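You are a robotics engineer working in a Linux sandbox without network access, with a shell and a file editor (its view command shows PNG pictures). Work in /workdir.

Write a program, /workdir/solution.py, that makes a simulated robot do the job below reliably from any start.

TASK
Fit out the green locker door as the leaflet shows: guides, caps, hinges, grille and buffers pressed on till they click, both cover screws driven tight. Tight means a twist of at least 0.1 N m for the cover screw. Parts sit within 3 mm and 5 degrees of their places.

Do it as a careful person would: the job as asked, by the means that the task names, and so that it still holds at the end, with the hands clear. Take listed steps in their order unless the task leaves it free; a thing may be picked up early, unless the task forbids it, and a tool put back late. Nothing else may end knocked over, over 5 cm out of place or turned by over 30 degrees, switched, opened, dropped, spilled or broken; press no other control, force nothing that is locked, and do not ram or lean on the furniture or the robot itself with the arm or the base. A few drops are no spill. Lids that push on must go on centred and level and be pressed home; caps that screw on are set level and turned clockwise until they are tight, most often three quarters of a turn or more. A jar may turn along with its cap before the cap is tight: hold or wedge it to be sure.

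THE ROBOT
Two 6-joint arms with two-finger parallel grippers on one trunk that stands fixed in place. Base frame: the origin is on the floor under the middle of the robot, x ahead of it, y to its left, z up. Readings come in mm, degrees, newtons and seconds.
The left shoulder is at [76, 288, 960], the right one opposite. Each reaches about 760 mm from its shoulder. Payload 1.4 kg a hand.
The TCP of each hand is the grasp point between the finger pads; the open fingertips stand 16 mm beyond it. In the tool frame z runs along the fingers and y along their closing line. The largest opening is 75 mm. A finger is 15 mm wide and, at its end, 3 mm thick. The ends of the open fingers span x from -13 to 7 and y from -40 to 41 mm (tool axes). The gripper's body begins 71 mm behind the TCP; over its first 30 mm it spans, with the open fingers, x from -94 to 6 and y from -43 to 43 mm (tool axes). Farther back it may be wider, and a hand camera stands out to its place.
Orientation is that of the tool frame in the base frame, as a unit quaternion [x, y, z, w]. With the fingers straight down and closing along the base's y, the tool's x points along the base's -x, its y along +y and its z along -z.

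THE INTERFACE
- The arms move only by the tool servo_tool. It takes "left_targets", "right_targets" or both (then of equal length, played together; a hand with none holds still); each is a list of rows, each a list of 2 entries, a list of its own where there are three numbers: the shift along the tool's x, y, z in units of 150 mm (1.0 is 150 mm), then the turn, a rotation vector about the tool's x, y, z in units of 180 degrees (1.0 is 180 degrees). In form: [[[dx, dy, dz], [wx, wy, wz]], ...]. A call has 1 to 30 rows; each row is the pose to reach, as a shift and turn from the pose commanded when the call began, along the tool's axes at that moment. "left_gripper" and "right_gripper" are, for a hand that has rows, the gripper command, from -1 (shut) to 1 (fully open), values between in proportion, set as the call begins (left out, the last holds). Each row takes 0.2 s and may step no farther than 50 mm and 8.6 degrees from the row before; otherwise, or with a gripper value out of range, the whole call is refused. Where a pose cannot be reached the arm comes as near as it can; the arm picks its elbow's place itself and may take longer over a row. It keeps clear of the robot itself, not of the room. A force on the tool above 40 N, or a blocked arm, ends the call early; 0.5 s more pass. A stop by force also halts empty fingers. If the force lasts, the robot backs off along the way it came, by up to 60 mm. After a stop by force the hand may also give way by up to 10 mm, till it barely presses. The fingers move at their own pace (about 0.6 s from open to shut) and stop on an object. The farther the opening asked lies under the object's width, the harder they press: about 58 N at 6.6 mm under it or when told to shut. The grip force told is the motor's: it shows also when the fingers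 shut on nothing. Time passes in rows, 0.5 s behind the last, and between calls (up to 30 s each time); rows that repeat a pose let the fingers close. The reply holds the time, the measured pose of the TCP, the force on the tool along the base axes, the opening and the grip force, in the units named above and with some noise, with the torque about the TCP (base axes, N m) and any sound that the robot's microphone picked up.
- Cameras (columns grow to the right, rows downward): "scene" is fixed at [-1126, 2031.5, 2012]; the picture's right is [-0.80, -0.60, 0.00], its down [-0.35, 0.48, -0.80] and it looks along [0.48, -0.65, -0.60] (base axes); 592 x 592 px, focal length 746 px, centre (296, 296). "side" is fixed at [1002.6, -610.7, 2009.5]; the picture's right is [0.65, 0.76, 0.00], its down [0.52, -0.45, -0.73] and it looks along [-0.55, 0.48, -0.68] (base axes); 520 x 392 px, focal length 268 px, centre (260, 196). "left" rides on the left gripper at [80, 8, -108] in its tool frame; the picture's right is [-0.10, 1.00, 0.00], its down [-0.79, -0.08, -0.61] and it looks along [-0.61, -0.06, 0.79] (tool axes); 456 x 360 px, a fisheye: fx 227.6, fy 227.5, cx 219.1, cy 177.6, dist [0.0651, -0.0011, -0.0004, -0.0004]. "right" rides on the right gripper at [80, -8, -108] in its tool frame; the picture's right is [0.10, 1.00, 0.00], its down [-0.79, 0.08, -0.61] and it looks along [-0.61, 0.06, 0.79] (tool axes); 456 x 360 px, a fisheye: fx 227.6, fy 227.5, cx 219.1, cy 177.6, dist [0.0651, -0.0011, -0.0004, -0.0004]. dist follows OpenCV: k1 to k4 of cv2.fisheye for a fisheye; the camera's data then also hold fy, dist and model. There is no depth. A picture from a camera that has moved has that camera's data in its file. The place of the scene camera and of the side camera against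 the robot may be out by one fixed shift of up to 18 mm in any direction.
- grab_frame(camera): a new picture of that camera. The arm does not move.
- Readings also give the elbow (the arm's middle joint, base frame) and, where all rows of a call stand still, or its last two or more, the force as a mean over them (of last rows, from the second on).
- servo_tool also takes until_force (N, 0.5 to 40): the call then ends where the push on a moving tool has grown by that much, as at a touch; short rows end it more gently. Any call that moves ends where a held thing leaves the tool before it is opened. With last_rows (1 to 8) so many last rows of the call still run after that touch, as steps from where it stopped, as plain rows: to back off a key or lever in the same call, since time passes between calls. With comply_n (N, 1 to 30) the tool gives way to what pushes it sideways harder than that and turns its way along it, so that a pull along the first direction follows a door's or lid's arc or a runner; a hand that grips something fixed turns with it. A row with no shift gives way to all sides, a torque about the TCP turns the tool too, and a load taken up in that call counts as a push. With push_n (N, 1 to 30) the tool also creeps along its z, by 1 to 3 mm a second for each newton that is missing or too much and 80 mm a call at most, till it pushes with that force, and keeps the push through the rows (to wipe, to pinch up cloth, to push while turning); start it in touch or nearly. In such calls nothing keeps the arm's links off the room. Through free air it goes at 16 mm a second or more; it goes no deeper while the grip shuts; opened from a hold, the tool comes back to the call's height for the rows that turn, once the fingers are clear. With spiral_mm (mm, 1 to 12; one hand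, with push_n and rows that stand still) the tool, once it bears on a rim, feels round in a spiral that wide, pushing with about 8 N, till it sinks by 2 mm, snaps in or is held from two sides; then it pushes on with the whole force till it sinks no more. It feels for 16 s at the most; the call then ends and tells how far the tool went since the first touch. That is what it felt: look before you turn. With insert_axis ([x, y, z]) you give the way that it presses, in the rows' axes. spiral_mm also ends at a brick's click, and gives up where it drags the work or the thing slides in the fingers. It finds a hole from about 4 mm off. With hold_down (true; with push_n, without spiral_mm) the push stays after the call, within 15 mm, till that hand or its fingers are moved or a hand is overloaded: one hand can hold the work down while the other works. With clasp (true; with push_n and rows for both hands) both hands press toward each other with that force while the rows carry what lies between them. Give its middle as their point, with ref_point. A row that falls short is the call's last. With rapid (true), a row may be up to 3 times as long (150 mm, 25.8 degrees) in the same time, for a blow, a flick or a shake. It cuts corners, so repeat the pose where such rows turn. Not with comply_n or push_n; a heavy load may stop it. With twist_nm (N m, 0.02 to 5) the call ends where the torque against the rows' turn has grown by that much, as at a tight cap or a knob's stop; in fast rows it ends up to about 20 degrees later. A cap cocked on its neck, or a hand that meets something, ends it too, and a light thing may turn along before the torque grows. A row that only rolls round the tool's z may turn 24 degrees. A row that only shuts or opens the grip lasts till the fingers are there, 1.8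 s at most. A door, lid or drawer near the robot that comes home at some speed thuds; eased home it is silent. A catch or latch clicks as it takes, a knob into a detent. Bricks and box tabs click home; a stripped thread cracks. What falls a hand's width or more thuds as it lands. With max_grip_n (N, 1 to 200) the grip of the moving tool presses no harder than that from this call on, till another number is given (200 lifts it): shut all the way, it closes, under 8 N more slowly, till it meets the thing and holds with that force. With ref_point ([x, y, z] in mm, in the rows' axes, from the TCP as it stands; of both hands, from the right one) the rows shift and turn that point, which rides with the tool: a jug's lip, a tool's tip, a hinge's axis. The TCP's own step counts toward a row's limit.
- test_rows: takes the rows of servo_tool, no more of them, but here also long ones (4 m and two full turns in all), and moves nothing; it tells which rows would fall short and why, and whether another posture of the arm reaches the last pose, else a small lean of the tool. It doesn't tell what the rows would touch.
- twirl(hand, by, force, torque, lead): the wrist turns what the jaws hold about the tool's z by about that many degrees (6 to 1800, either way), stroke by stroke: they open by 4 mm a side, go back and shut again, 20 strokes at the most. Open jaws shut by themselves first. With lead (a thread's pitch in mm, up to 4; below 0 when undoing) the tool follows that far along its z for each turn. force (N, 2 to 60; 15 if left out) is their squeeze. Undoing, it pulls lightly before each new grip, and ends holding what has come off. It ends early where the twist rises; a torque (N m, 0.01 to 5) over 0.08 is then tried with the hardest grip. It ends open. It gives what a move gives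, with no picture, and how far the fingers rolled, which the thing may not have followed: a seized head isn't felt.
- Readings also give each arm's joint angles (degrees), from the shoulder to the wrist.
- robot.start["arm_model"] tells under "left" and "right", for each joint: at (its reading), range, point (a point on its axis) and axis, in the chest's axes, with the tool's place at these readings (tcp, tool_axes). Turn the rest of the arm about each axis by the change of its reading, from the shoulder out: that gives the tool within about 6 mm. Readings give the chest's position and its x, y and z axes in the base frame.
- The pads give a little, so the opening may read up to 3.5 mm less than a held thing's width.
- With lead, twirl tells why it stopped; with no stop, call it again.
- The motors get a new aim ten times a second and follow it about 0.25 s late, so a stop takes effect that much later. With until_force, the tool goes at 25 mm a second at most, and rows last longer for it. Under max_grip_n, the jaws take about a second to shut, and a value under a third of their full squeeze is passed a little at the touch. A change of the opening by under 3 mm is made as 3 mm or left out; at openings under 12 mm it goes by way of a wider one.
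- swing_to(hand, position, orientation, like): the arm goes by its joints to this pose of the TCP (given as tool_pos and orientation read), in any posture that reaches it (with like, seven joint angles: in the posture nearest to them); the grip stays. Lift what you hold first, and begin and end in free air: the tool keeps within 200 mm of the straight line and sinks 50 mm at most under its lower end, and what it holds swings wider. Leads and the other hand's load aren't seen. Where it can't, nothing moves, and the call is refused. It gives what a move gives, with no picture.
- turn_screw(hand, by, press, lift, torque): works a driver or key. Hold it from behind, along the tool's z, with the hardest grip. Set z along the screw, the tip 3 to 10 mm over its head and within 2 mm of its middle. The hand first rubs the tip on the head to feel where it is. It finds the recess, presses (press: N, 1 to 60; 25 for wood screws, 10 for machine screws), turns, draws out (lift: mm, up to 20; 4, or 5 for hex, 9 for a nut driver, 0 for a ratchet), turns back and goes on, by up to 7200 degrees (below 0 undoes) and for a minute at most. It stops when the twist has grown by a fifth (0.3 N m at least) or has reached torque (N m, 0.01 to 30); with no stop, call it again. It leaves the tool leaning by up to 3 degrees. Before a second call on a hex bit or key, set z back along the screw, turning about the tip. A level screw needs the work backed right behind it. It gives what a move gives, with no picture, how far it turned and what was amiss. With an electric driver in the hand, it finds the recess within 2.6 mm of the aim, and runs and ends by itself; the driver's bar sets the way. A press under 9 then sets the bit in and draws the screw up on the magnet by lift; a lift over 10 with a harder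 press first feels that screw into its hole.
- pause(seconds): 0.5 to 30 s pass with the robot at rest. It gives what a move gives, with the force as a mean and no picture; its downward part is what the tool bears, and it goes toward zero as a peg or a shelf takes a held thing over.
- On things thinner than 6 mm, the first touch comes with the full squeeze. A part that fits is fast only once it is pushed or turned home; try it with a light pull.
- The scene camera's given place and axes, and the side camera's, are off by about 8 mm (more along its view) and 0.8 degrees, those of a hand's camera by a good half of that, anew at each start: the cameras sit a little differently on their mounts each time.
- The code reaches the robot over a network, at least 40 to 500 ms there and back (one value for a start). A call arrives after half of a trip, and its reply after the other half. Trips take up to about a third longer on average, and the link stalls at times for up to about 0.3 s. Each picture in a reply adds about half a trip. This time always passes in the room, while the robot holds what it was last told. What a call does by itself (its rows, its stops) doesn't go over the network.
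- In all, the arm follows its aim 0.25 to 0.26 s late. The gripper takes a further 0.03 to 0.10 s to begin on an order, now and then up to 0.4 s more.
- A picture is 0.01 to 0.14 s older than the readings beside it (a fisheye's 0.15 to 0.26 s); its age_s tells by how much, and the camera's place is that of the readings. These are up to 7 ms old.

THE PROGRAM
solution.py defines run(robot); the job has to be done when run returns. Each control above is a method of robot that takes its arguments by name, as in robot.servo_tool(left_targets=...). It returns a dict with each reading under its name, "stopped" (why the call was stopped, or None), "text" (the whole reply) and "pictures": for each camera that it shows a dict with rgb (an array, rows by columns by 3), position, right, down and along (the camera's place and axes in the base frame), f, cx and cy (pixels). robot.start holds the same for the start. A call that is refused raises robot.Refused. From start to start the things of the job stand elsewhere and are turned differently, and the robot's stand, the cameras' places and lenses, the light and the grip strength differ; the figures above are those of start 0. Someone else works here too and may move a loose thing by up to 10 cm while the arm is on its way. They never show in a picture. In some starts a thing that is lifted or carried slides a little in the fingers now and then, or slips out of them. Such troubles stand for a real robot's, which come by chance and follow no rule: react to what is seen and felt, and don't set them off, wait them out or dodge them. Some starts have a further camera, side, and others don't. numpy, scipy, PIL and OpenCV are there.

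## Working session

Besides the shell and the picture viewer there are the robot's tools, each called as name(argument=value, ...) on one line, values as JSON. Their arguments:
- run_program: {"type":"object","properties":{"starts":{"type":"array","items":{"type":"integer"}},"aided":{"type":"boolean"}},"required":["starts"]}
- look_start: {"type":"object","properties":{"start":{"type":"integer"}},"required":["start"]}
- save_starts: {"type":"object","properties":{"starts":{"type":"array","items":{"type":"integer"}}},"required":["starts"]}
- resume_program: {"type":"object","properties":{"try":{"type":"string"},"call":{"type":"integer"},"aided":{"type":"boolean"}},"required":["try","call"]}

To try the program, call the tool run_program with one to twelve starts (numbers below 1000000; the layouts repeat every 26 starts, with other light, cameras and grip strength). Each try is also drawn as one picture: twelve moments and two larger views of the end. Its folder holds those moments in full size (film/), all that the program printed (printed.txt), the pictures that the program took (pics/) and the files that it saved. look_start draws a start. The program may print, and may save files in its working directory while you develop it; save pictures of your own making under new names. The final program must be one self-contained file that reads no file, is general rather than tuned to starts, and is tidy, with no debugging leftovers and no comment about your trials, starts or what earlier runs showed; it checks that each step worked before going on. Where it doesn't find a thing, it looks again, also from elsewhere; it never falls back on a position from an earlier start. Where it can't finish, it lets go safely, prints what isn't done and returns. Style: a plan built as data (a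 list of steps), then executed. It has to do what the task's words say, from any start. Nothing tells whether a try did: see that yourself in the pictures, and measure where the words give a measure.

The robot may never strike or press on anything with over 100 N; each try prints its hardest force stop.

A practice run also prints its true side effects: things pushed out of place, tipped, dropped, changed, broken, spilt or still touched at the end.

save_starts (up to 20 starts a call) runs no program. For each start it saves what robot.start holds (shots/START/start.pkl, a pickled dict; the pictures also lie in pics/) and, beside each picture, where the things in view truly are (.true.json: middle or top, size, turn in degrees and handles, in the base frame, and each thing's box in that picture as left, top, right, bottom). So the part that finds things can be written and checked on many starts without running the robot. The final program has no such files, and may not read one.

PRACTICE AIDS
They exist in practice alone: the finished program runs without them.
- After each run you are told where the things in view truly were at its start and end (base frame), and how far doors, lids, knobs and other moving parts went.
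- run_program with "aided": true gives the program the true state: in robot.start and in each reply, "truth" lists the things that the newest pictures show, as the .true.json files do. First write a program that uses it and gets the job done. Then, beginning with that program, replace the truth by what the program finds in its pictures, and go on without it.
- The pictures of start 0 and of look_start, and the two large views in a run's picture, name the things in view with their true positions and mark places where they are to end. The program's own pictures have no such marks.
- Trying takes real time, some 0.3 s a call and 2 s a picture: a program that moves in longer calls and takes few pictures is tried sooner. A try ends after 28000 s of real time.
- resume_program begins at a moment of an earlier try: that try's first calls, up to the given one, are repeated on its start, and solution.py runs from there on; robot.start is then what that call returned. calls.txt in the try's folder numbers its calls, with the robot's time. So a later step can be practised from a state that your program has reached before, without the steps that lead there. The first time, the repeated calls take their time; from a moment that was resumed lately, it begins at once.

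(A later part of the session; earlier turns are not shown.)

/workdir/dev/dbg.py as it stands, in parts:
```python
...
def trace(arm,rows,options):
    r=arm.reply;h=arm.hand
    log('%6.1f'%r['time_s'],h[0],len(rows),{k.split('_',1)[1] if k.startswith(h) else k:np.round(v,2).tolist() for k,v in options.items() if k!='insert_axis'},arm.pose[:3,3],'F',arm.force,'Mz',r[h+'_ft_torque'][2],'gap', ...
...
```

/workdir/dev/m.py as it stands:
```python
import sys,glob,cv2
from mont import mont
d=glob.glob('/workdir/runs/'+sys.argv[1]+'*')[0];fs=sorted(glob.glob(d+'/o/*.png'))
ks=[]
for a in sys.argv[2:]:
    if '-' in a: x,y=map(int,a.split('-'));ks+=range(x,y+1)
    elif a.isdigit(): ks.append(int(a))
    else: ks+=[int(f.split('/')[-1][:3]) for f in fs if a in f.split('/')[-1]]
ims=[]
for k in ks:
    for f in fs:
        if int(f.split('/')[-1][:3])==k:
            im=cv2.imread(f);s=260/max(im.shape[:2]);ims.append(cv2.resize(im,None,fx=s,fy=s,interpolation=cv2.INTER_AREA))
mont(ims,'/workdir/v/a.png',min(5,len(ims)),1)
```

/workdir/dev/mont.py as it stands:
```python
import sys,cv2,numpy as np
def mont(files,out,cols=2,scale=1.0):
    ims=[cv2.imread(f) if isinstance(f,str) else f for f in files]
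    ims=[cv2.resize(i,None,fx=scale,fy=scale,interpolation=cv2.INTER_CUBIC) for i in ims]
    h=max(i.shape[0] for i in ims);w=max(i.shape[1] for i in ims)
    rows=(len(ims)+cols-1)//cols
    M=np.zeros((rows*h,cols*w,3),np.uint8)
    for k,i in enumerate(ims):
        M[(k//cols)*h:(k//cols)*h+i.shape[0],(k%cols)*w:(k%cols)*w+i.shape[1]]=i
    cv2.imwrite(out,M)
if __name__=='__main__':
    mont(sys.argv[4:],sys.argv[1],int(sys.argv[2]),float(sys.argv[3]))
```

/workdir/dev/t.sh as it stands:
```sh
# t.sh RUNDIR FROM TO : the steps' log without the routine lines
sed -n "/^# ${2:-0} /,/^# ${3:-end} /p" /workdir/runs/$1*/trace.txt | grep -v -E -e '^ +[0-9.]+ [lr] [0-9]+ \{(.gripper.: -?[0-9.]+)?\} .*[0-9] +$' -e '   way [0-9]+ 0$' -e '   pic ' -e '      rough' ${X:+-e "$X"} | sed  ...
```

```bash
cd /workdir; grep -h "^#" runs/025_start*/trace.txt | cut -c1-100; X='look \[' sh dev/t.sh 025_start12 0 9 | cut -c1-150
```

```text
# surveyed 19 real 232 cpu 113
# 0 fit lock case call 62 real 232 cpu 113
# 1 fit follower call 90 real 265 cpu 115
# 2 fit barrel call 119 real 288 cpu 117
# 3 fit dead bolt call 194 real 401 cpu 124
# 4 fit rod guide call 227 real 433 cpu 127
# 5 fit rod guide call 336 real 564 cpu 155
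# 6 fit latch rod call 378 real 621 cpu 170
# 7 fit latch rod call 404 real 649 cpu 172
# 8 fit lock cover call 432 real 679 cpu 175
# 9 fit cover screw call 487 real 733 cpu 183
# FAILED no hand can take the cover screw
# 10 fit cover screw call 588 real 858 cpu 232
# FAILED no hand can take the cover screw
# 11 drive cover screw call 588 real 860 cpu 233
# FAILED a cover screw is out of its hole
# 12 drive cover screw call 604 real 867 cpu 234
# FAILED a cover screw is out of its hole
# end real 877 cpu 234
# surveyed 19 real 285 cpu 161
# 13 fit grille call 62 real 285 cpu 161
# 14 fit hinge call 125 real 374 cpu 167
# 15 fit hinge call 189 real 445 cpu 171
# FAILED no hand can take the hinge
# 16 fit stiffener call 378 real 858 cpu 373
# 17 fit push cap call 423 real 928 cpu 378
# 18 fit push cap call 445 real 956 cpu 381
# 19 fit buffer call 472 real 980 cpu 383
# 20 fit buffer call 638 real 1254 cpu 404
# end real 1373 cpu 424
# surveyed 21 real 190 cpu 76
# 13 fit grille call 62 real 190 cpu 76
# 14 fit hinge call 171 real 331 cpu 97
# 15 fit hinge call 430 real 720 cpu 122
# FAILED the hinge does not go home
# 16 fit stiffener call 590 real 856 cpu 135
# 17 fit push cap call 698 real 1044 cpu 144
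# 18 fit push cap call 727 real 1086 cpu 152
# 19 fit buffer call 755 real 1109 cpu 154
# 20 fit buffer call 821 real 1185 cpu 171
# end real 1239 cpu 181
# surveyed 21 real 196 cpu 80
# 0 fit lock case call 62 real 196 cpu 80
# 1 fit follower call 90 real 231 cpu 82
# 2 fit barrel call 115 real 254 cpu 85
# 3 fit dead bolt call 161 real 316 cpu 89
# FAILED the dead bolt does not go home
# 4 fit rod guide call 499 real 830 cpu 129
# 5 fit rod guide call 542 real 884 cpu 144
# 6 fit latch rod call 617 real 981 cpu 166
# 7 fit latch rod call 689 real 1060 cpu 172
# 8 fit lock cover call 748 real 1118 cpu 177
# 9 fit cover screw call 774 real 1146 cpu 180
# FAILED the cover screw does not go home
# 10 fit cover screw call 875 real 1267 cpu 214
# FAILED the cover screw does not go home
# 11 drive cover screw call 966 real 1379 cpu 251
# FAILED a cover screw is out of its hole
# end real 1387 cpu 252
# 0 fit lock case call 62 real 232 cpu 113
 fetch 1.1 [-105.6 418.1 4.5] l p1 pad2 pitch0 sl0
 recheck True 316/1.16/1.59 [-0.6 -0.1 -0.1 0. -0. 0.5] 266/1.09/1.12 254/1.10/1.54 292/1.17/1.90
 eased [-0.1 -0.4 -0.5 -0.1 0.4 0.1]
 152.1 l 4 {push_n: 1.5} [-123.5 411.5 16.5] F [-0.2 0.3 6.3] Mz -0.02 gap 65.9 0.1 
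 deliver 0 [-55. 0. 2.8]
 inhand False 330/1.09/1.35 [0.1 -1.1 0.1 -0. -0.7 0.8] 356/1.12/1.55 [-0. -2.1 -1.2 -0.4 -0.7 0.9]
 eased [0.1 -0.1 1. 0.1 -0.6 -0.3]
 172.2 l 10 {push_n: 5.0} [-54.9 20.2 19.8] F [4.9 -4.2 7.4] Mz 0.07 gap 50.0 52.2 
 height [-0.2 0.2 0.3 0.1 -0.6 -0.3]
 height [-0.2 0.2 0.3 0.1 -0.6 -0.3]
 height [-0.2 0.2 0.3 0.1 -0.6 -0.3]
 173.5 l 4 {push_n: 1.0} [-54.9 20.2 19.8] F [-5. 3.3 2.4] Mz 0.04 gap 50.0 51.6 
 height [-0.2 0.1 0.3 0.1 -0.6 -0.3]
 inspect True False 355/1.40/1.83 [-0.1 -0.3 0. -0.7 -0.3 -0. ] 362/1.41/1.86 [-0.1 -0.6 -0.3 -0.8 -0.4 -0. ]
# 1 fit follower call 90 real 265 cpu 115
 fetch 0.4 [-64.9 224.7 12.7] l p0 pad2 pitch9 sl-2
 recheck True 29/0.47/0.86 [-0.5 -0.1 -0.4 0.6 -1.8 -0.4] 12/0.21/0.36
 eased [-0.4 0.2 -0.8 0.1 0.1 0.1]
 deliver 0 [-55. 0. 2.8]
 inhand False 17/0.64/0.69 [0.7 -0.4 0.1 -0.8 -0.6 0.4] 17/0.63/0.66 [0.5 -0.5 0.4 -1.2 -1.3 0.3]
 host [0.2 -0.5 0. -0. 0. -0.1]
 eased [-0.1 -0. -0.5 -0.3 -0.6 0.1]
 208.5 l 10 {push_n: 5.0} [-58.6 0. 34.8] F [0.4 -0.2 8.2] Mz 0.05 gap 6.9 51.8 
 height [-0.5 0.3 -0.3 -0.3 -0.6 0. ]
 height [-0.5 0.3 -0.3 -0.3 -0.6 0. ]
 height [-0.5 0.3 -0.3 -0.3 -0.6 0. ]
 209.9 l 4 {push_n: 1.0} [-58.3 -0.1 35.1] F [-4.9 4.7 4. ] Mz 0.05 gap 6.9 52.4 
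 height [-0.2 0.1 0. -0.4 -0.7 0. ]
 inspect True False 44/0.46/1.28 [0.2 -0.3 0.1 -0.7 -0.4 -0.1] 43/0.45/1.25 [0. -0.3 0.5 -1.4 -0.8 -0.2]
# 2 fit barrel call 119 real 288 cpu 117
 fetch 0.4 [-144.8 214.1 13.9] l p0 pad2 pitch5 sl0
 recheck True 44/0.90/1.29 [-0.2 0.3 0.1 -0. 0. -0.7] 5/-0.41/0.74 18/0.19/0.71 31/0.38/1.14
 eased [-0.6 0.5 -0. 0.1 0.2 -0. ]
 deliver 0 [-55. 22. 2.8]
 inhand False 32/0.30/1.08 [-0.4 -0.6 0.1 -0.1 0.6 0.3] 32/0.30/1.29 [-0.5 -0.8 -0.2 -0. 0.7 0.2]
 host [-0.4 0.1 -0. -0. 0. -0.4]
 eased [-0.1 0.1 0.4 -0.1 0.9 0.2]
 245.7 l 10 {push_n: 5.0} [-55.3 23.8 40.7] F [3. -3. 8.2] Mz -0.01 gap 14.3 52.5 
 height [-0.7 0.4 8.8 -0. 0.9 0.2]
 height [-0.7 0.4 8.8 -0. 0.9 0.2]
 height [-0.7 0.4 8.8 -0. 0.9 0.2]
 height [-0.7 0.4 8.8 -0. 0.9 0.2]
 247.1 l 4 {push_n: 1.0} [-54.9 23.5 41.2] F [0.4 1. 3.6] Mz -0.01 gap 14.3 51.9 
 height [-0.2 0. 9.4 -0.1 0.8 0.2]
 height [-0.3 0.3 9.9 0. 0.7 0.2]
 inhand False 37/0.37/1.42 [0.4 -0.1 -0. 0.1 -0.9 0.2] 38/0.37/1.44 [0.5 -0.4 -0.5 0.2 -1.1 0.4]
 host [-0.3 0.3 -0. -0. 0. -0.2]
 eased [1.2 -0.6 -0.2 -0.3 -1.1 -0. ]
 256.7 l 10 {push_n: 5.0} [-53.3 24.6 39.8] F [4.7 -4.8 6.7] Mz -0.03 gap 14.3 51.7 
 height [2.4 1. 8. 0.1 -1.4 0. ]
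 height [2.4 1. 8. 0.1 -1.4 0. ]
 258.8 l 8 {push_n: 9.0} [-53.9 24.7 39.2] F [3.9 -4.4 10.5] Mz 0.02 gap 14.3 51.7 
 height [1.8 1.1 7.4 0.1 -1.4 -0.1]
 height [1.8 1.1 7.4 0.1 -1.4 -0.1]
 260.2 l 4 {push_n: 1.0} [-53.5 24.3 40.5] F [4.8 -4.7 4.2] Mz 0.02 gap 14.3 52.3 
 height [2.3 0.7 8.7 0.1 -1.5 -0.1]
 height [2.7 -0.8 9.9 0.1 -1.8 -0.3]
 inhand False 41/0.39/1.45 [0.2 0.2 -0.1 0.3 -0.4 0.1] 41/0.39/1.46 [0.2 0.2 -0.2 0.5 -0.4 0.1]
 host [-0.4 0.2 -0. -0. 0. -0.4]
 eased [0. 0.3 0.8 0.3 0.6 0.3]
 267.5 l 10 {push_n: 5.0} [-55.6 24.4 40.8] F [6.7 -5.5 6.9] Mz 0.01 gap 14.3 52.0 
 height [-1. 1.1 9. 0.4 0.7 0.3]
 height [-1. 1.1 9. 0.4 0.7 0.3]
 height [-1. 1.1 9. 0.4 0.7 0.3]
 height [-1. 1.1 9. 0.4 0.7 0.3]
 284.3 l 10 {push_n: 8.0, spiral_mm: 8} [-53. 21.5 40.5] F [-7.7 8.7 8.2] Mz -0.06 gap 14.3 52.2 the left tool went since the first touch: [3.1, -0.9,
 height [1. -0.7 8.6 2.4 2.1 0. ]
 285.6 l 4 {push_n: 1.0} [-52.3 20.8 41.4] F [-1.4 2.5 4.6] Mz -0.04 gap 14.3 51.7 
 height [1.7 -1.4 9.5 2.4 2. 0. ]
 height [2.2 0.5 10.2 2.6 1.9 0. ]
 inhand False 32/0.27/1.23 [-0.5 -0.2 0. -0. 1.1 -0.2] 32/0.27/1.28 [-0.8 -0.3 -0. -0.2 1.6 -0.8]
 host [-0.1 0.1 -0. -0.1 0. -0.3]
 eased [0.1 -0.2 0.7 -1.4 0.8 0.3]
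 294.3 l 10 {push_n: 5.0} [-53. 24.7 39.4] F [-1.1 0.7 6.2] Mz 0.02 gap 14.3 52.2 
 height [1.6 0.4 7.4 -1. 0.3 0.2]
 height [1.6 0.4 7.4 -1. 0.3 0.2]
 296.5 l 8 {push_n: 9.0} [-53.2 25.3 38.7] F [5.2 -5.9 10.9] Mz 0.0 gap 14.3 52.1 
 height [1.5 1.1 6.7 -0.8 0.2 0.2]
 height [1.5 1.1 6.7 -0.8 0.2 0.2]
 297.8 l 4 {push_n: 1.0} [-52.9 25. 39. ] F [-5.5 3.8 1.9] Mz 0.01 gap 14.3 52.0 
 height [1.9 0.9 7. -0.8 0.1 0.2]
 height [1.1 -1. 8.8 -0.8 -0.1 -0.1]
 inhand False 31/0.39/1.00 [0.1 0.6 -0.1 0.8 -0.1 -0.5] 32/0.40/1.02 [0. 0.4 -0.2 0.8 0. -0.7]
 host [-0.2 0.4 -0. -0.1 0. -0.3]
 eased [-0.6 0.5 0.3 1.4 1.1 -0.2]
 306.5 l 10 {push_n: 5.0} [-56.4 23.8 40.6] F [-6.8 4.7 7.4] Mz -0.09 gap 14.3 52.0 
 height [-2. 1.2 9.4 1.4 1.2 -0.1]
 height [-2. 1.2 9.4 1.4 1.2 -0.1]
 height [-2. 1.2 9.4 1.4 1.2 -0.1]
 height [-2. 1.2 9.4 1.4 1.2 -0.1]
 323.2 l 10 {push_n: 8.0, spiral_mm: 8} [-54.4 22.6 40.3] F [-7.5 8.8 8.4] Mz -0.05 gap 14.3 52.1 the left tool went since the first touch: [2.1, -0.3
 height [-0.5 0.8 9.1 2.9 2.2 0.6]
 324.6 l 4 {push_n: 1.0} [-52.5 20. 40.7] F [-11.9 9.9 2. ] Mz -0.07 gap 14.3 51.5 
 height [1.5 -2.1 9.5 2.3 1.9 0.6]
 height [1.6 -1.6 9.6 2.4 1.9 0.7]
 inhand False 31/0.29/1.12 [-0.4 -0.6 -0.1 -0.6 0.8 -0.1] 32/0.29/1.23 [-0.6 -1.4 -1.1 -0.4 1. -0.5]
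 host [0. 0.3 -0. -0.1 0. -0.1]
 eased [-0.3 -0.5 -0.6 -1.6 0.6 -0.3]
 331.7 l 10 {push_n: 5.0} [-55. 23.8 31.1] F [-2.5 0.3 6.4] Mz 0.05 gap 14.3 51.9 
 height [-0.4 -0.4 0.1 -1.8 0.3 -0.3]
 height [-0.4 -0.4 0.1 -1.8 0.3 -0.3]
 height [-0.4 -0.4 0.1 -1.8 0.3 -0.3]
 333.1 l 4 {push_n: 1.0} [-54.9 24. 31. ] F [-4.8 3.8 2.8] Mz 0.05 gap 14.3 52.3 
 height [-0.3 -0.2 -0. -1.7 0.3 -0.3]
 inspect True False 33/0.42/1.04 [0.1 -0.4 0.1 1.3 0.3 -0.1] 34/0.42/1.13 [-0.1 0.5 0.9 2.8 1.8 -0.3]
# 3 fit dead bolt call 194 real 401 cpu 124
 fetch 0.7 [42.3 209.3 8.8] l p0 pad2 pitch15 sl0
 recheck True 51/1.25/1.23 [0.9 0.6 -0. -0. 0. -1.9] 40/1.01/0.85 24/0.63/0.51 17/0.62/0.32
 eased [-0.6 0.5 0.1 -0.1 -0.1 -0. ]
 deliver 0 [-55. -26. 4.8]
 inhand False 26/0.56/1.29 [0.4 -0. 0.1 0. 2.5 0.2] 25/0.55/1.09 [-1.8 0.2 1.3 0.6 5.2 0.3]
 host [0.6 -0.1 -0. -0.1 0. -0. ]
 eased [0.9 -0.5 -1.1 0.6 2.5 -0.1]
 367.5 l 10 {push_n: 5.0} [-66.8 -26.1 34. ] F [1. 0.3 7.8] Mz 0.09 gap 10.9 52.2 
 height [-0.8 0.2 2.1 0.7 2.6 -0.1]
 height [-0.8 0.2 2.1 0.7 2.6 -0.1]
 369.7 l 8 {push_n: 9.0} [-66.9 -26. 33.6] F [2.7 -1.7 9.3] Mz 0.05 gap 10.9 52.4 
 height [-0.9 0.4 1.6 0.8 2.5 -0.1]
 height [-0.9 0.4 1.6 0.8 2.5 -0.1]
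 371.1 l 4 {push_n: 1.0} [-66.6 -26.2 33.8] F [-7.6 8.3 1.2] Mz 0.04 gap 10.9 51.5 
 height [-0.6 0.1 1.8 0.8 2.5 -0.1]
 inspect False False 16/0.90/0.29 [-0.1 0.2 -0.1 0.7 -0.8 -1.4] 21/0.87/0.46 [-0.1 0.5 2.5 1.4 -0.5 -0. ]
 inspect True False 47/0.11/0.84 [-0.8 0.1 0.5 1.9 -0.6 -0.4] 53/0.10/0.86 [-0.4 0.4 3. 1.8 0. -0.5]
# 4 fit rod guide call 227 real 433 cpu 127
 fetch 1.3 [-113.2 261.4 8. ] l p1 pad3 pitch-35 sl0
 recheck True 92/1.79/2.16 [0.1 -0. 0.1 0. -0. -0. ] 59/1.28/1.10
 411.8 l 1 {} [-110.6 274.6 33.5] F [-0.6 1.7 13.4] Mz 0.31 gap 41.8 0.0 the force on the tool passed its limit at 44 N (the readings are from after t
 MISHAP the force on the tool passed its limit at 44 N (the readings are from after the stop); the commanded pose is now the measured one
 fetch 1.3 [-113.2 261.4 8. ] l p1 pad3 pitch-35 sl0
 recheck True 87/1.78/1.73 [0.1 0. 0. 0. 0. -0.1] 55/1.29/1.17
 422.8 l 1 {} [-110.5 275.2 32.5] F [-0.6 2.5 13.5] Mz 0.36 gap 41.8 0.1 the force on the tool passed its limit at 42 N (the readings are from after t
 MISHAP the force on the tool passed its limit at 42 N (the readings are from after the stop); the commanded pose is now the measured one
 fetch 1.4 [-113.1 261.4 8.1] l p1 pad5 pitch-35 sl0
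 recheck True 92/1.79/2.24 [-0.1 -0.1 0. 0. 0. -0. ] 53/1.28/1.11
 eased [-1.5 -0.7 3. -1.7 1.2 -0.6]
 deliver 0 [-70. 135. 2.8]
 inhand False 12/-0.46/1.03 [-0.1 -0.1 -1.9 -0. -0. 0.2] 15/-0.42/1.11 [0.2 -3.4 -1.9 -4.8 -0.8 1.3]
 eased [0.4 -0.3 0.8 -0.3 -0.4 0.4]
 455.5 l 10 {push_n: 5.0} [-70.1 147.1 31.8] F [1. 2.8 7.9] Mz -0.06 gap 25.2 52.2 
 457.7 l 8 {push_n: 22.0} [-69.8 144.7 28.2] F [-1.5 13.6 19.9] Mz -0.09 gap 25.2 52.0 
 height [-0.1 -8.1 1.7 -4.6 0.2 0.1]
 459.1 l 4 {push_n: 1.0} [-68.2 145.2 31.1] F [-0.6 2.3 2. ] Mz 0.02 gap 25.2 52.4 
 height [1.8 -6.9 4.1 -2.9 -0.3 0.1]
 height [1.3 -7. 4.5 -3.2 -0.3 0.3]
 inhand False 16/-0.43/1.31 [-0.4 -1.7 0.1 -4.5 1.5 0.6] 17/-0.41/1.22 [-0.2 -4.5 0. -6.1 0.9 1.4]
 eased [-0.8 -0.4 1. -1.4 1.7 -0.7]
 467.8 l 10 {push_n: 5.0} [-70.7 146.5 33. ] F [-5.3 3.5 10.1] Mz -0.05 gap 25.2 52.0 
 469.9 l 8 {push_n: 22.0} [-67. 136.4 24.2] F [-2.3 3.1 15.8] Mz -0.01 gap 25.2 52.2 
 height [2.5 -12.7 -2.8 -5.3 0.7 -1.9]
 472.1 l 8 {push_n: 30.0} [-68.6 129.5 18.4] F [-2.6 10.7 28.9] Mz -0.14 gap 25.2 52.1 
 473.4 l 4 {push_n: 1.0} [-64.6 131.1 25.6] F [1.6 -0.9 2.5] Mz 0.0 gap 25.2 51.6 
 height [5.3 -18.4 -1.2 -6. -0.6 -2.6]
 inspect False False -33/-1.47/-0.10 [0.8 0.2 -0.2 -0.5 0.8 0.2] 25/-0.62/1.37 [4.4 -22.6 0.2 -4.2 0.1 -3. ]
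 inspect False False -67/-1.68/-0.06 [0.7 0.1 -0. 1.7 -0.8 -0.8] 33/-0.25/0.77 [4.7 -17.9 1.1 -4. -0.3 -1. ]
 inspect False False -116/-1.59/-0.14 [0.7 0.2 0.1 1.5 -1. -0.6] 68/0.21/0.64 [4.5 -18.9 0.7 -0.5 -0.4 -1.4]
 fetch 0.1 [-65.5 116.1 14.9] l p1 pad1 pitch0 sl0
 recheck False 49/0.98/0.88 [0.4 -2.3 0.4 4. -1.5 -1.7] 55/1.08/1.01
 MISHAP the rod guide does not lie as it did
 rod guide [-66. 111. 13.] True 272/1.29/1.39 t0 270/1.29/1.39 t0 209/1.17/0.94 t179 209/1.17/0.92 t179
 rod guide [-66. 111. 13.] True 272/1.29/1.39 t0 270/1.29/1.39 t0 209/1.17/0.94 t179 209/1.17/0.92 t179
 rod guide [-66. 111. 13.] True 272/1.29/1.38 t0 270/1.29/1.39 t0 209/1.17/0.94 t179 209/1.17/0.92 t179
 rod guide [-66. 111. 13.] True 272/1.29/1.39 t0 270/1.29/1.39 t0 209/1.17/0.94 t179 209/1.17/0.92 t179
found rod guide [-66. 111. 13.] 272/1.29/1.39 True
 fetch 0.1 [-65.8 110.5 13.5] l p1 pad1 pitch5 sl0
 recheck True 75/1.43/1.37 [-0. 0.1 0. -0. 0. -0.6]
 eased [0.1 -0.1 0.1 -0.2 -0.1 -0.3]
 deliver 0 [-70. 135. 2.8]
 inhand False 66/1.47/1.38 [-0.1 0.5 0.3 4.1 -0.5 -0.3] 67/1.45/1.42 [-0.1 0.9 0.8 4.4 -0.5 -0.2]
 eased [0.5 0.2 -0.1 3. -0.4 0.2]
 546.9 l 10 {push_n: 5.0} [-69.5 136.6 28.4] F [-2.1 -0.9 7.9] Mz -0.05 gap 25.2 52.0 
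 549.1 l 8 {push_n: 22.0} [-69.9 137.1 25.4] F [0.2 -2.6 22.6] Mz -0.26 gap 25.2 51.9 heard: snap
 550.5 l 4 {push_n: 1.0} [-69.4 136.9 27.1] F [-2.8 -1.1 1.6] Mz -0.15 gap 25.2 51.8 
 inspect True True 59/1.41/1.35 [-0.1 0.1 0. -1.6 0. -0.1] 61/1.36/1.38 [0. 1.4 2.2 -3. 0.2 0.1]
# 5 fit rod guide call 336 real 564 cpu 155
 fetch 3.1 [-23.9 261.9 8.4] l p1 pad2 pitch0 sl0
 recheck True 98/1.72/1.76 [1.3 0.1 0. -0. 0. -1.9] 60/1.29/1.04
 eased [0.1 -0.1 0.1 -0. -0.1 0.1]
 deliver None [-146.7 356.5 7.8]
 inhand False 101/1.70/1.76 [0.1 -0. 0.4 -1.5 -0.1 0.3] 66/1.12/1.07 [-1. -3.7 2.4 -9.9 3.4 0.5]
 589.3 l 7 {push_n: 2.0} [-141.6 374.9 18.9] F [-3.3 0.6 7.5] Mz -0.07 gap 25.2 52.3 
 fetch 1.5 [-143.6 367.7 7.6] l p1 pad5 pitch-44 sl0
 recheck True 87/1.69/1.73 [0.2 0.1 0. 0. 0. -0.3] 56/1.18/1.31
 eased [0.3 0.2 0.1 0.1 0.1 0.3]
 deliver 0 [-40. -135. 2.8]
 inhand False 49/1.29/0.90 [-0.1 0.2 0.8 0.7 -0.5 -0.6] 53/1.31/1.21 [-0.1 2.7 0.4 3.8 -0.6 -1.4]
 eased [0. -0.1 0.7 0.7 -0. 0.2]
 626.5 l 10 {push_n: 5.0} [-41.2 -125.2 28.7] F [-3.9 5. 9. ] Mz -0.06 gap 25.2 52.0 
 628.6 l 8 {push_n: 22.0} [-42.7 -125.3 24.3] F [0. 9.6 21.6] Mz 0.08 gap 25.2 51.9 heard: snap
 630.0 l 4 {push_n: 1.0} [-40.9 -124.8 28. ] F [-2.3 5.7 1.5] Mz 0.09 gap 25.2 51.5 
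 inspect True True 75/1.60/1.58 [0.2 0.2 -0.1 -1.5 -1. 1. ] 76/1.59/1.63 [0.3 0.6 -0. -3.3 -1.2 1.4]
# 6 fit latch rod call 378 real 621 cpu 170
 fetch 0.8 [3.3 393.9 14.5] l p3 pad1 pitch0 sl0
 recheck True 235/1.75/2.23 [-0.7 -1.1 -0. 0. 0. 0.9] 236/1.73/2.21
 eased [-0.3 -0.3 0. -0. 0.1 0.1]
 deliver 0 [-70. 0. 16.8]
 inhand False 131/0.98/1.49 [-0.4 -0.7 1.4 -0.8 0.1 -0.3] 131/0.98/1.50 [-0.4 -2.9 0.6 -0. 0.6 -0.3]
 host [0.1 -0.2 -0. -0. 0. 0.5]
 eased [0.1 -0.1 0. -0.7 0.1 0. ]
 665.7 l 10 {push_n: 5.0} [-70.1 100.2 28.9] F [-0.5 0.1 7.8] Mz -0.03 gap 9.0 52.0 
 height [0. -0.2 2.7 -0.6 0.2 0. ]
 height [0. -0.2 2.7 -0.6 0.2 0. ]
 667.9 l 8 {push_n: 9.0} [-70.3 100.2 28.6] F [-0.4 1.2 9.9] Mz -0.04 gap 9.0 51.4 
 height [-0.2 -0.1 2.3 -0.6 0.2 0. ]
 height [-0.2 -0.1 2.3 -0.6 0.2 0. ]
 669.2 l 4 {push_n: 1.0} [-70. 100.1 29.1] F [4.1 -1.2 2.6] Mz -0.07 gap 9.0 51.8 
 height [0.1 -0.2 3. -0.7 0.1 0. ]
 inspect True False 133/1.01/1.17 [-0. 0.4 0.1 -0.2 -0. 0.2] 146/1.01/1.43 [-0.3 -2. 4.5 -1.5 -0.2 0.1]
# 7 fit latch rod call 404 real 649 cpu 172
 fetch 0.5 [4.3 344.2 14.7] l p3 pad1 pitch35 sl0
 recheck True 206/1.75/1.99 [-0.6 0.9 -0.1 -0. 0. 0.3] 207/1.72/2.06
 eased [0.5 0.7 -0.2 -0.1 0.1 0. ]
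 deliver 0 [-40. 0. 16.8]
 inhand False 150/1.06/0.86 [0.1 0.5 0.8 0.5 -0.5 -0.1] 164/1.13/1.12 [-0. 2.7 1. 0.5 2.4 -0. ]
 host [0. -0.4 0. 0. 0. 0.7]
 eased [0.7 0.4 -0. 0. -0.2 0.2]
 705.6 l 10 {push_n: 5.0} [-39.5 -96.5 32.8] F [-3.8 2.8 7.3] Mz -0.06 gap 9.0 52.6 
 height [0.2 0.2 7. -0. -0.2 0.1]
 height [0.2 0.2 7. -0. -0.2 0.1]
 707.8 l 8 {push_n: 9.0} [-39.4 -99.5 27.1] F [-1.4 2.1 7.6] Mz -0.03 gap 9.0 52.0 
 height [0.7 -2.9 -0.2 -0.9 -0.1 -0.1]
 height [0.7 -2.9 -0.2 -0.9 -0.1 -0.1]
 709.1 l 4 {push_n: 1.0} [-39.9 -100.1 27.5] F [-8.9 7.5 2.8] Mz -0.02 gap 9.0 51.6 
 height [0.2 -3.6 -0.1 -1.1 0.1 -0.2]
 inspect True False 150/1.08/1.63 [0.2 -0. 0.3 -0. 0. 0. ] 158/1.06/1.74 [0.7 1.7 3.1 0.8 0.3 -0.1]
# 8 fit lock cover call 432 real 679 cpu 175
 fetch 0.0 [-95.1 -334.3 25.1] r p0 pad0 pitch0 sl0
 recheck True 455/1.34/1.23 [0.5 0.1 0. 0. 0. 0.1] 410/1.30/0.75
 eased [-0.8 0.2 -0.5 0.1 -0.1 0.1]
 deliver 0 [-55. 0. 3.4]
 inhand False 142/0.22/1.00 [-0.3 0.3 0.2 -0.4 0.4 -0.1] 163/0.22/1.33 [-0.3 -0.1 0.5 -0.1 0.3 -0.1]
 eased [-0.3 -0.3 0.2 -0.1 0.4 -0.1]
 748.9 r 10 {push_n: 5.0} [-55. -0.3 31.2] F [-0.6 -1.2 6.7] Mz -0.06 gap 55.4 51.8 
 height [-0.3 -0.3 3. -0.1 0.3 0.1]
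 height [-0.3 -0.3 3. -0.1 0.3 0.1]
 height [-0.3 -0.3 3. -0.1 0.3 0.1]
 height [-0.3 -0.3 3. -0.1 0.3 0.1]
 750.2 r 4 {push_n: 1.0} [-54.9 -0.3 31.2] F [-7.3 -7.5 2.9] Mz -0.03 gap 55.4 52.2 
 height [-0.2 -0.3 2.9 -0.1 0.3 0.1]
 inspect False False 82/0.11/0.67 [0.1 1.2 0.4 0.4 0.1 0.4] 112/0.07/1.11 [0.4 -0.9 2.6 1.7 1. 0.1]
 inspect False False 187/0.18/0.73 [0.4 2. 0.9 0.9 -0.3 0.1] 217/0.14/0.98 [0.4 -0.2 3. 1.7 -0.6 0.1]
 inspect False False 453/0.23/0.96 [0.4 -0.6 2.3 1.9 0. 0.1] 456/0.23/0.98 [0.4 -0.7 2.2 2. 0. 0. ]
 fetch 0.0 [-54.6 -0.7 31.6] r p0 pad0 pitch1 sl0
 recheck True 108/0.07/1.06 [-0. -0.1 0.1 -0.1 0.3 0.1] -33/-1.10/0.66
 eased [-0.6 -0.3 -0.6 -0.3 0. 0.1]
 deliver 0 [-55. 0. 3.4]
 inhand False 141/0.17/1.21 [-0.5 -0.4 -0.1 0.2 0.9 0.1] 143/0.18/1.23 [-0.4 -0.2 -0.3 0. 0.7 0.1]
 eased [0.6 0.4 0.4 0.1 0.6 0.1]
 798.0 r 10 {push_n: 5.0} [-54.2 0.2 28.7] F [-6. -4.6 6.9] Mz 0.01 gap 55.4 52.2 
 height [0.4 -0.1 -0.4 -0. 0.5 0.1]
 height [0.4 -0.1 -0.4 -0. 0.5 0.1]
 height [0.4 -0.1 -0.4 -0. 0.5 0.1]
 799.3 r 4 {push_n: 1.0} [-54.2 0.3 28.7] F [-10.9 -7.8 3.2] Mz -0.01 gap 55.4 51.8 
 height [0.5 -0.1 -0.5 -0. 0.5 0.1]
 inspect True False 114/0.07/1.16 [0.2 0.1 0. -0.2 0.2 0.1] 114/0.08/1.16 [0.1 0.3 -0.3 -0.3 1.8 0. ]
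# 9 fit cover screw call 487 real 733 cpu 183
```

```bash
cd /workdir; cat > dev/t.sh <<'EOF'
# t.sh RUNDIR FROM TO : the steps' log without the routine lines
sed -n "/^# ${2:-0} /,/^# ${3:-end} /p" /workdir/runs/$1*/trace.txt | grep -v -E -e '^ +[0-9.]+ [lr] [0-9]+ \{(.gripper.: -?[0-9.]+)?\} .*[0-9] +$' -e '   way [0-9]+ 0$' -e '      rough' ${X:+-e "$X"} | sed -e 's/  */ /g' -e 's/\[ /[/g' -e "s/'//g" -e 's/stopped in row [0-9]* ([a-z]* hand): //' -e 's/; the commanded pose is now.* the [a-z]* tool went/ went/' -e 's/ Mz [-0-9.]* gap \([0-9.]*\) [0-9.]*/ g\1/' -e 's/np.float64//g' -e 's/push_n: //' -e 's/ call [0-9]*$//' | uniq | awk '/^ pic/{printf " p%s",$2;next}{printf "\n%s",substr($0,1,'${W:-150}')}'
EOF
X='look \[|height|eased|host|\{.push_n' sh dev/t.sh 025_start9 3 4
```

```text
# 3 fit dead bolt call 161 real 316 cpu 89
 fetch inf [163.8 280. -5.4] l p1 pad4 pitch44 sl0
 rough [(0.4), (0.4), (0.4)]
 recheck True 65/0.91/1.49 [0.6 0.8 0. 0. -0. -0.3] 55/0.68/1.33 34/0.63/0.54 33/0.59/0.66 p12
 deliver None None
 any place 4.8
 inhand False 67/1.44/1.23 [-0.3 -0.8 0. 0.1 1.5 1. ] 62/1.39/0.96 [-0.1 -2. -1.6 -3.3 4.1 0.8] p13
 fetch inf [64.8 255.1 6.8] l p1 pad5 pitch19 sl0
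 rough [(0.3), (0.3), (0.3)]
 recheck True 69/1.30/1.44 [0. 0.1 0. 0. 0. -1.2] 37/0.63/0.75 15/0.14/0.46 16/0.11/0.50 p14
 deliver None None
 any place 4.4
 inhand False 78/0.99/1.70 [0.1 0.8 -0.4 2.9 -0.6 0.1] 79/0.98/1.73 [0.3 1.4 0.4 3.8 -0.6 -0.2] p15
 fetch 3.8 [63.8 255.1 6.8] l p1 pad3 pitch34 sl0
 recheck True 85/1.13/1.95 [-0.4 -1.2 0.1 0. -0. 0.9] 53/0.74/1.05 18/0.17/0.55 19/0.23/0.50 p16
 deliver None [-145.6 363.1 0.3]
 inhand False 41/0.87/1.54 [0.3 -0.3 -0.5 -2.4 0.5 0. ] 41/0.87/1.57 [0.3 -0.3 0.1 -2.9 0.8 -0.2] p17
 fetch 0.5 [-143.2 358. 7.7] l p1 pad2 pitch10 sl0
 recheck True 84/1.32/1.77 [0.6 0.7 0.1 0. -0. 0.6] 46/0.61/0.99 23/0.32/0.48 20/0.28/0.43 p18
 deliver 0 [-55. -26. 4.8]
 inhand False 50/1.09/0.91 [-0.1 -0.8 0.4 1.6 -0.4 -0.2] 49/1.08/0.87 [-0. -0.7 0.4 2.3 -0.5 0. ] p19
 inhand False 45/1.10/0.76 [0.1 0.1 0.1 0.9 -0.2 0. ] 43/1.08/0.69 [0.2 1.4 1. 3.3 -0.2 -1.3] p20
 inhand False 54/1.08/1.12 [0. 0.1 0. 0.3 -0.1 0. ] 54/1.08/1.11 [0. 0.4 0.3 0.6 0.3 -0.4] p21
 inhand False 32/0.89/0.73 [0. -0. 0.1 -0.7 0.3 -0.5] 33/0.87/0.71 [0.7 2.7 3.1 0.2 -1.9 1.6] p22
 inhand False 48/1.08/0.94 [-0.2 0.2 0.2 0.3 0.2 0.3] 48/1.06/0.91 [-0.2 1.8 1.8 1. 0.9 -0.3] p23
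 inhand False 44/0.94/1.05 [-0.1 -0.1 0.1 -1.9 0.2 0.8] 43/0.92/0.88 [-0.1 0.7 1. -0.2 0.5 -0.2] p24
 inhand False 45/1.06/0.84 [0.2 0.3 0.1 1.4 -0.6 -0.7] 44/1.05/0.81 [0.2 0.6 0.4 2.3 -0.7 -0.8] p25
 MISHAP the dead bolt did not find its seat
 deliver None None
 any place 0.6
 inhand False 74/1.31/1.48 [-0.1 -0.1 0.1 -1.9 -0.2 0.2] 75/1.28/1.45 [-0.3 0.9 1.3 -2.5 -0.2 0.2] p26
 fetch 0.7 [65.1 255.8 7.7] l p1 pad2 pitch25 sl0
 recheck True 81/1.42/1.48 [0.3 -0.3 0.2 -0. -0. -0.7] 43/0.70/0.92 18/0.15/0.42 17/0.16/0.39 p27
 deliver 0 [-55. -26. 4.8]
 inhand False 77/1.30/1.44 [-0.3 -0.7 0.1 -0.5 0.3 0.7] 77/1.30/1.41 [-0.2 -0.9 -0. -0.6 0.2 1. ] p28
 inhand False 50/1.19/0.81 [0. 0.2 0.1 1.1 0.3 0. ] 49/1.19/0.77 [0.1 0.6 0.3 2.4 0.1 0.3] p29
 inhand False 48/1.17/0.80 [-0. 0.1 0.1 -0.5 -0.1 -0.2] 45/1.16/0.75 [-0. 0.7 0.3 1.8 0.2 -0.2] p30
 inhand False 47/1.12/0.78 [-0.1 0.2 0.1 0.1 0.2 -0.1] 43/1.09/0.69 [-0. 1.8 1. 4.7 -0.4 0.4] p31
 inhand False 44/1.09/0.81 [0. 0.1 0.1 -0.6 0.1 -0.1] 43/1.06/0.76 [0.1 1.3 0.8 1.5 -0.1 0.4] p32
 inhand False 50/1.07/1.11 [0.1 0.1 0.2 -0.2 -0.2 0.1] 51/1.04/1.15 [0.1 0.8 0.7 -0.4 -0.2 0.4] p33
 inhand False 43/1.01/1.10 [0. 0.2 0.2 -0.1 -0.2 0.5] 42/0.99/0.94 [0.1 1.4 0.9 0.4 -0.6 0.8] p34
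 MISHAP the dead bolt did not find its seat
 deliver None None
 any place 0.5
 inhand False 80/1.43/1.34 [-0.2 0.2 0.1 -0.6 -0.2 -1.1] 81/1.41/1.31 [-0.8 1.1 0.9 -2.1 0.1 -2.3] p35
 fetch 0.4 [-176.7 -185.5 7.7] r p0 pad2 pitch-9 sl0
 recheck True 42/1.32/0.92 [-0. 0.4 0.1 -0. -0. -0.2] 33/1.14/0.60 28/0.98/0.51 28/0.98/0.51 p36
 deliver 0 [-55. -26. 4.8]
 inhand False 30/0.56/1.25 [-0.7 0.1 0.1 -1.3 -0.3 0.8] 30/0.56/1.29 [-1. 0.3 0.6 -1.1 -0.3 1.7] p37
 inhand False 28/0.55/1.20 [0. 0.5 0.1 1. -0.1 -0. ] 28/0.54/1.17 [-0.2 0.5 0.6 0.9 -0.2 -0.2] p38
 MISHAP the dead bolt sits badly in the fingers
 deliver None None
 any place 0.5
 inhand False 40/0.79/1.64 [-0.2 -0.1 0.1 -0.7 0.7 0.1] 39/0.76/1.51 [-0.8 0.1 0.9 -0.7 1.8 -0.9] p39
 fetch 0.4 [15.8 -84. 10.5] r p1 pad2 pitch4 sl0
 recheck True 55/0.56/1.50 [0.3 0.4 0.1 0. -0. -0.5] 29/0.23/0.91 12/0.01/0.45 14/0.10/0.45 p40
 deliver 0 [-55. -26. 4.8]
 inhand False 46/0.69/1.19 [-0. -1.4 -0.1 -0.9 -0.7 -0.6] 48/0.71/1.25 [0. -0.7 -1.2 -1.5 -0.8 -0.9] p41
 inhand False 49/0.68/1.28 [-0.2 -0.2 0. -0.8 0.5 0.6] 48/0.67/1.24 [-0.2 -0.5 0.4 -1.1 0.3 0.9] p42
 MISHAP the dead bolt sits badly in the fingers
 deliver None None
 any place 0.5
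 inhand False 66/1.20/1.40 [0.1 0. -0. 0.4 0.1 -0.3] 66/1.20/1.41 [-0. -0.1 0.3 1.3 0.3 0. ] p43
# FAILED the dead bolt does not go home
# 4 fit rod guide call 499 real 830 cpu 129
```

```bash
cd /workdir; sh dev/t.sh 025_start9 3 4 | grep -E "height|eased|host|\{[0-9]" | sed -n 8,75p | cut -c1-90; cd dev; python m.py 025_start9 19 20 21 22 28 29 37 38 41 42
```

```text
 416.1 l 4 {1.5} [62.2 271.5 17.5] F [8.1 3.4 5.3] g29.0 
 435.1 l 7 {2.0} [-136.4 364.8 27.3] F [0.1 0.1 5.3] g13.1 
 eased [-0.2 0. -0.1 0. 0.4 -0. ]
 host [-0.3 2.1 -0. -0. 0. -0.3]
 eased [0.7 -0.5 0.3 1.6 -0.2 0.5]
 476.3 l 10 {5.0} [-62.6 -21.4 38.4] F [-5.4 5. 5.6] g13.1 
 height [0.6 0.6 6.6 1.6 -0.3 0.5]
 477.8 l 4 {1.0} [-62.3 -21.7 38.7] F [-1.6 1.2 3.7] g13.1 
 height [0.9 0.3 6.9 1.5 -0.3 0.5]
 height [1.1 -0.3 8.2 1.4 -0.4 0.5]
 host [-0.2 3. -0. -0.1 0. -0. ]
 eased [0.8 -0.2 0. 0.9 0.3 -0. ]
 489.1 l 10 {5.0} [-62.2 -20.1 38.8] F [5.3 -4.3 7. ] g13.1 
 height [0.5 0.2 7. 0.9 0.3 0. ]
 490.6 l 4 {1.0} [-62.1 -20.2 39.2] F [-0.7 1.2 3.8] g13.1 
 height [0.6 0. 7.4 0.8 0.3 -0. ]
 height [1.3 -0.1 8.7 0.7 0.1 0. ]
 host [-0.2 3.5 -0. -0.1 0. -0. ]
 eased [0.9 -0.8 0.5 0.2 0.4 -0. ]
 502.0 l 10 {5.0} [-62.1 -19.6 39.5] F [2.8 -1.4 6.7] g13.1 
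 height [0.6 -0.6 7.3 0.3 0.5 -0. ]
 518.9 l 10 {8.0, spiral_mm: 8} [-60.9 -16.3 37.4] F [-7.4 1.9 10.7] g13.1 the left tool w
 height [2. 1.8 5.4 -1.7 -0.1 -0.1]
 520.5 l 4 {1.0} [-61. -13.3 38.9] F [-7.8 5.3 2.6] g13.1 
 height [1.8 4.9 6.8 -1.3 0.1 -0.4]
 height [2. 4.2 8.4 -1.4 -0. -0.4]
 host [-0.2 3.9 -0. -0.1 0. -0.1]
 eased [0.3 -0.4 1. 0.7 0.6 -0.1]
 529.4 l 10 {5.0} [-61.8 -18.2 39.2] F [1.7 -1.9 7. ] g13.1 
 height [1.1 0.9 6.8 0.9 0.4 -0.1]
 530.9 l 4 {1.0} [-61.5 -18.3 39.5] F [-4.9 5.3 2.3] g13.1 
 height [1.4 0.7 7.1 0.9 0.4 -0.1]
 height [0.8 0.2 7.9 0.9 0.3 -0.1]
 host [-0.2 3.7 -0. -0.1 0. -0. ]
 eased [0. 0.2 0.7 0.3 0.7 0.2]
 540.6 l 10 {5.0} [-64. -18.5 38.6] F [-5.4 4.9 5.5] g13.1 
 height [-1.3 0.5 6.5 0.2 0.7 0.2]
 557.9 l 10 {8.0, spiral_mm: 8} [-61.5 -16.4 37.8] F [-7. 4.6 11.2] g13.1 the left tool we
 height [0.9 2.2 5.6 -0.7 1.2 0.4]
 559.4 l 4 {1.0} [-60.8 -16.5 39.2] F [-10.2 6.3 1.8] g13.1 
 height [1.6 2.1 7.1 -0.8 1.2 0.4]
 height [0.7 0.8 8.6 -1. 1.2 0.3]
 host [-0.2 4.4 -0. -0.1 0. -0. ]
 eased [0.2 -0.2 -0.8 -0.4 0. 0.3]
 570.1 l 10 {5.0} [-62.8 -17.6 38.2] F [5.8 -3.7 8.3] g13.1 
 height [0.2 0.8 5.8 -0.3 -0. 0.2]
 572.5 l 8 {9.0} [-62.9 -17.8 37.6] F [-3.6 4.1 10. ] g13.1 
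 height [0.1 0.5 5.2 -0.3 -0.1 0.2]
 574.0 l 4 {1.0} [-62.3 -18.4 38.9] F [-8.2 9.1 1.8] g13.1 
 height [0.8 -0.1 6.5 -0.4 -0.2 0.2]
 height [0.6 -0. 7.6 -0.4 -0.2 0.3]
 host [-0.1 3.2 -0. -0.1 0. -0. ]
 eased [1. -0.7 0.7 1.4 -0.5 -0.9]
 586.0 l 10 {5.0} [-62.3 -20.8 38.6] F [6.2 -4.9 9.9] g13.1 
 height [0.7 -0.5 6.6 1.4 -0.5 -0.5]
 602.9 l 10 {8.0, spiral_mm: 8} [-59.6 -19.5 37.2] F [-5.5 3.9 10.3] g13.1 the left tool w
 height [4. -0.3 5.5 -1.1 -1.5 -0.1]
 604.5 l 4 {1.0} [-59.2 -19.6 39.3] F [-7.5 5.6 2.2] g13.1 
 height [4.3 -0.4 7.6 -1. -1.4 -0.2]
 height [4.3 -2.1 8. -1.3 -1.5 -0.3]
 619.6 l 7 {2.0} [59.6 256. 27.2] F [5.7 -0.6 4. ] g13.1 
 eased [0.5 -0.3 -0.3 -0.2 -0.2 0.1]
 host [-0.1 2.8 -0. -0.1 0. -0.1]
 eased [-0.1 0.1 1.3 -0. 0.2 0.6]
 657.6 l 10 {5.0} [-63. -19.8 39.2] F [1.9 -0.8 6.8] g13.1 
 height [-0.1 -0.2 8. -0.2 0.2 0.5]
 659.2 l 4 {1.0} [-62.9 -20.1 39.8] F [-5. 2.6 4.2] g13.1 
 height [0. -0.5 8.6 -0.2 0.2 0.5]
```

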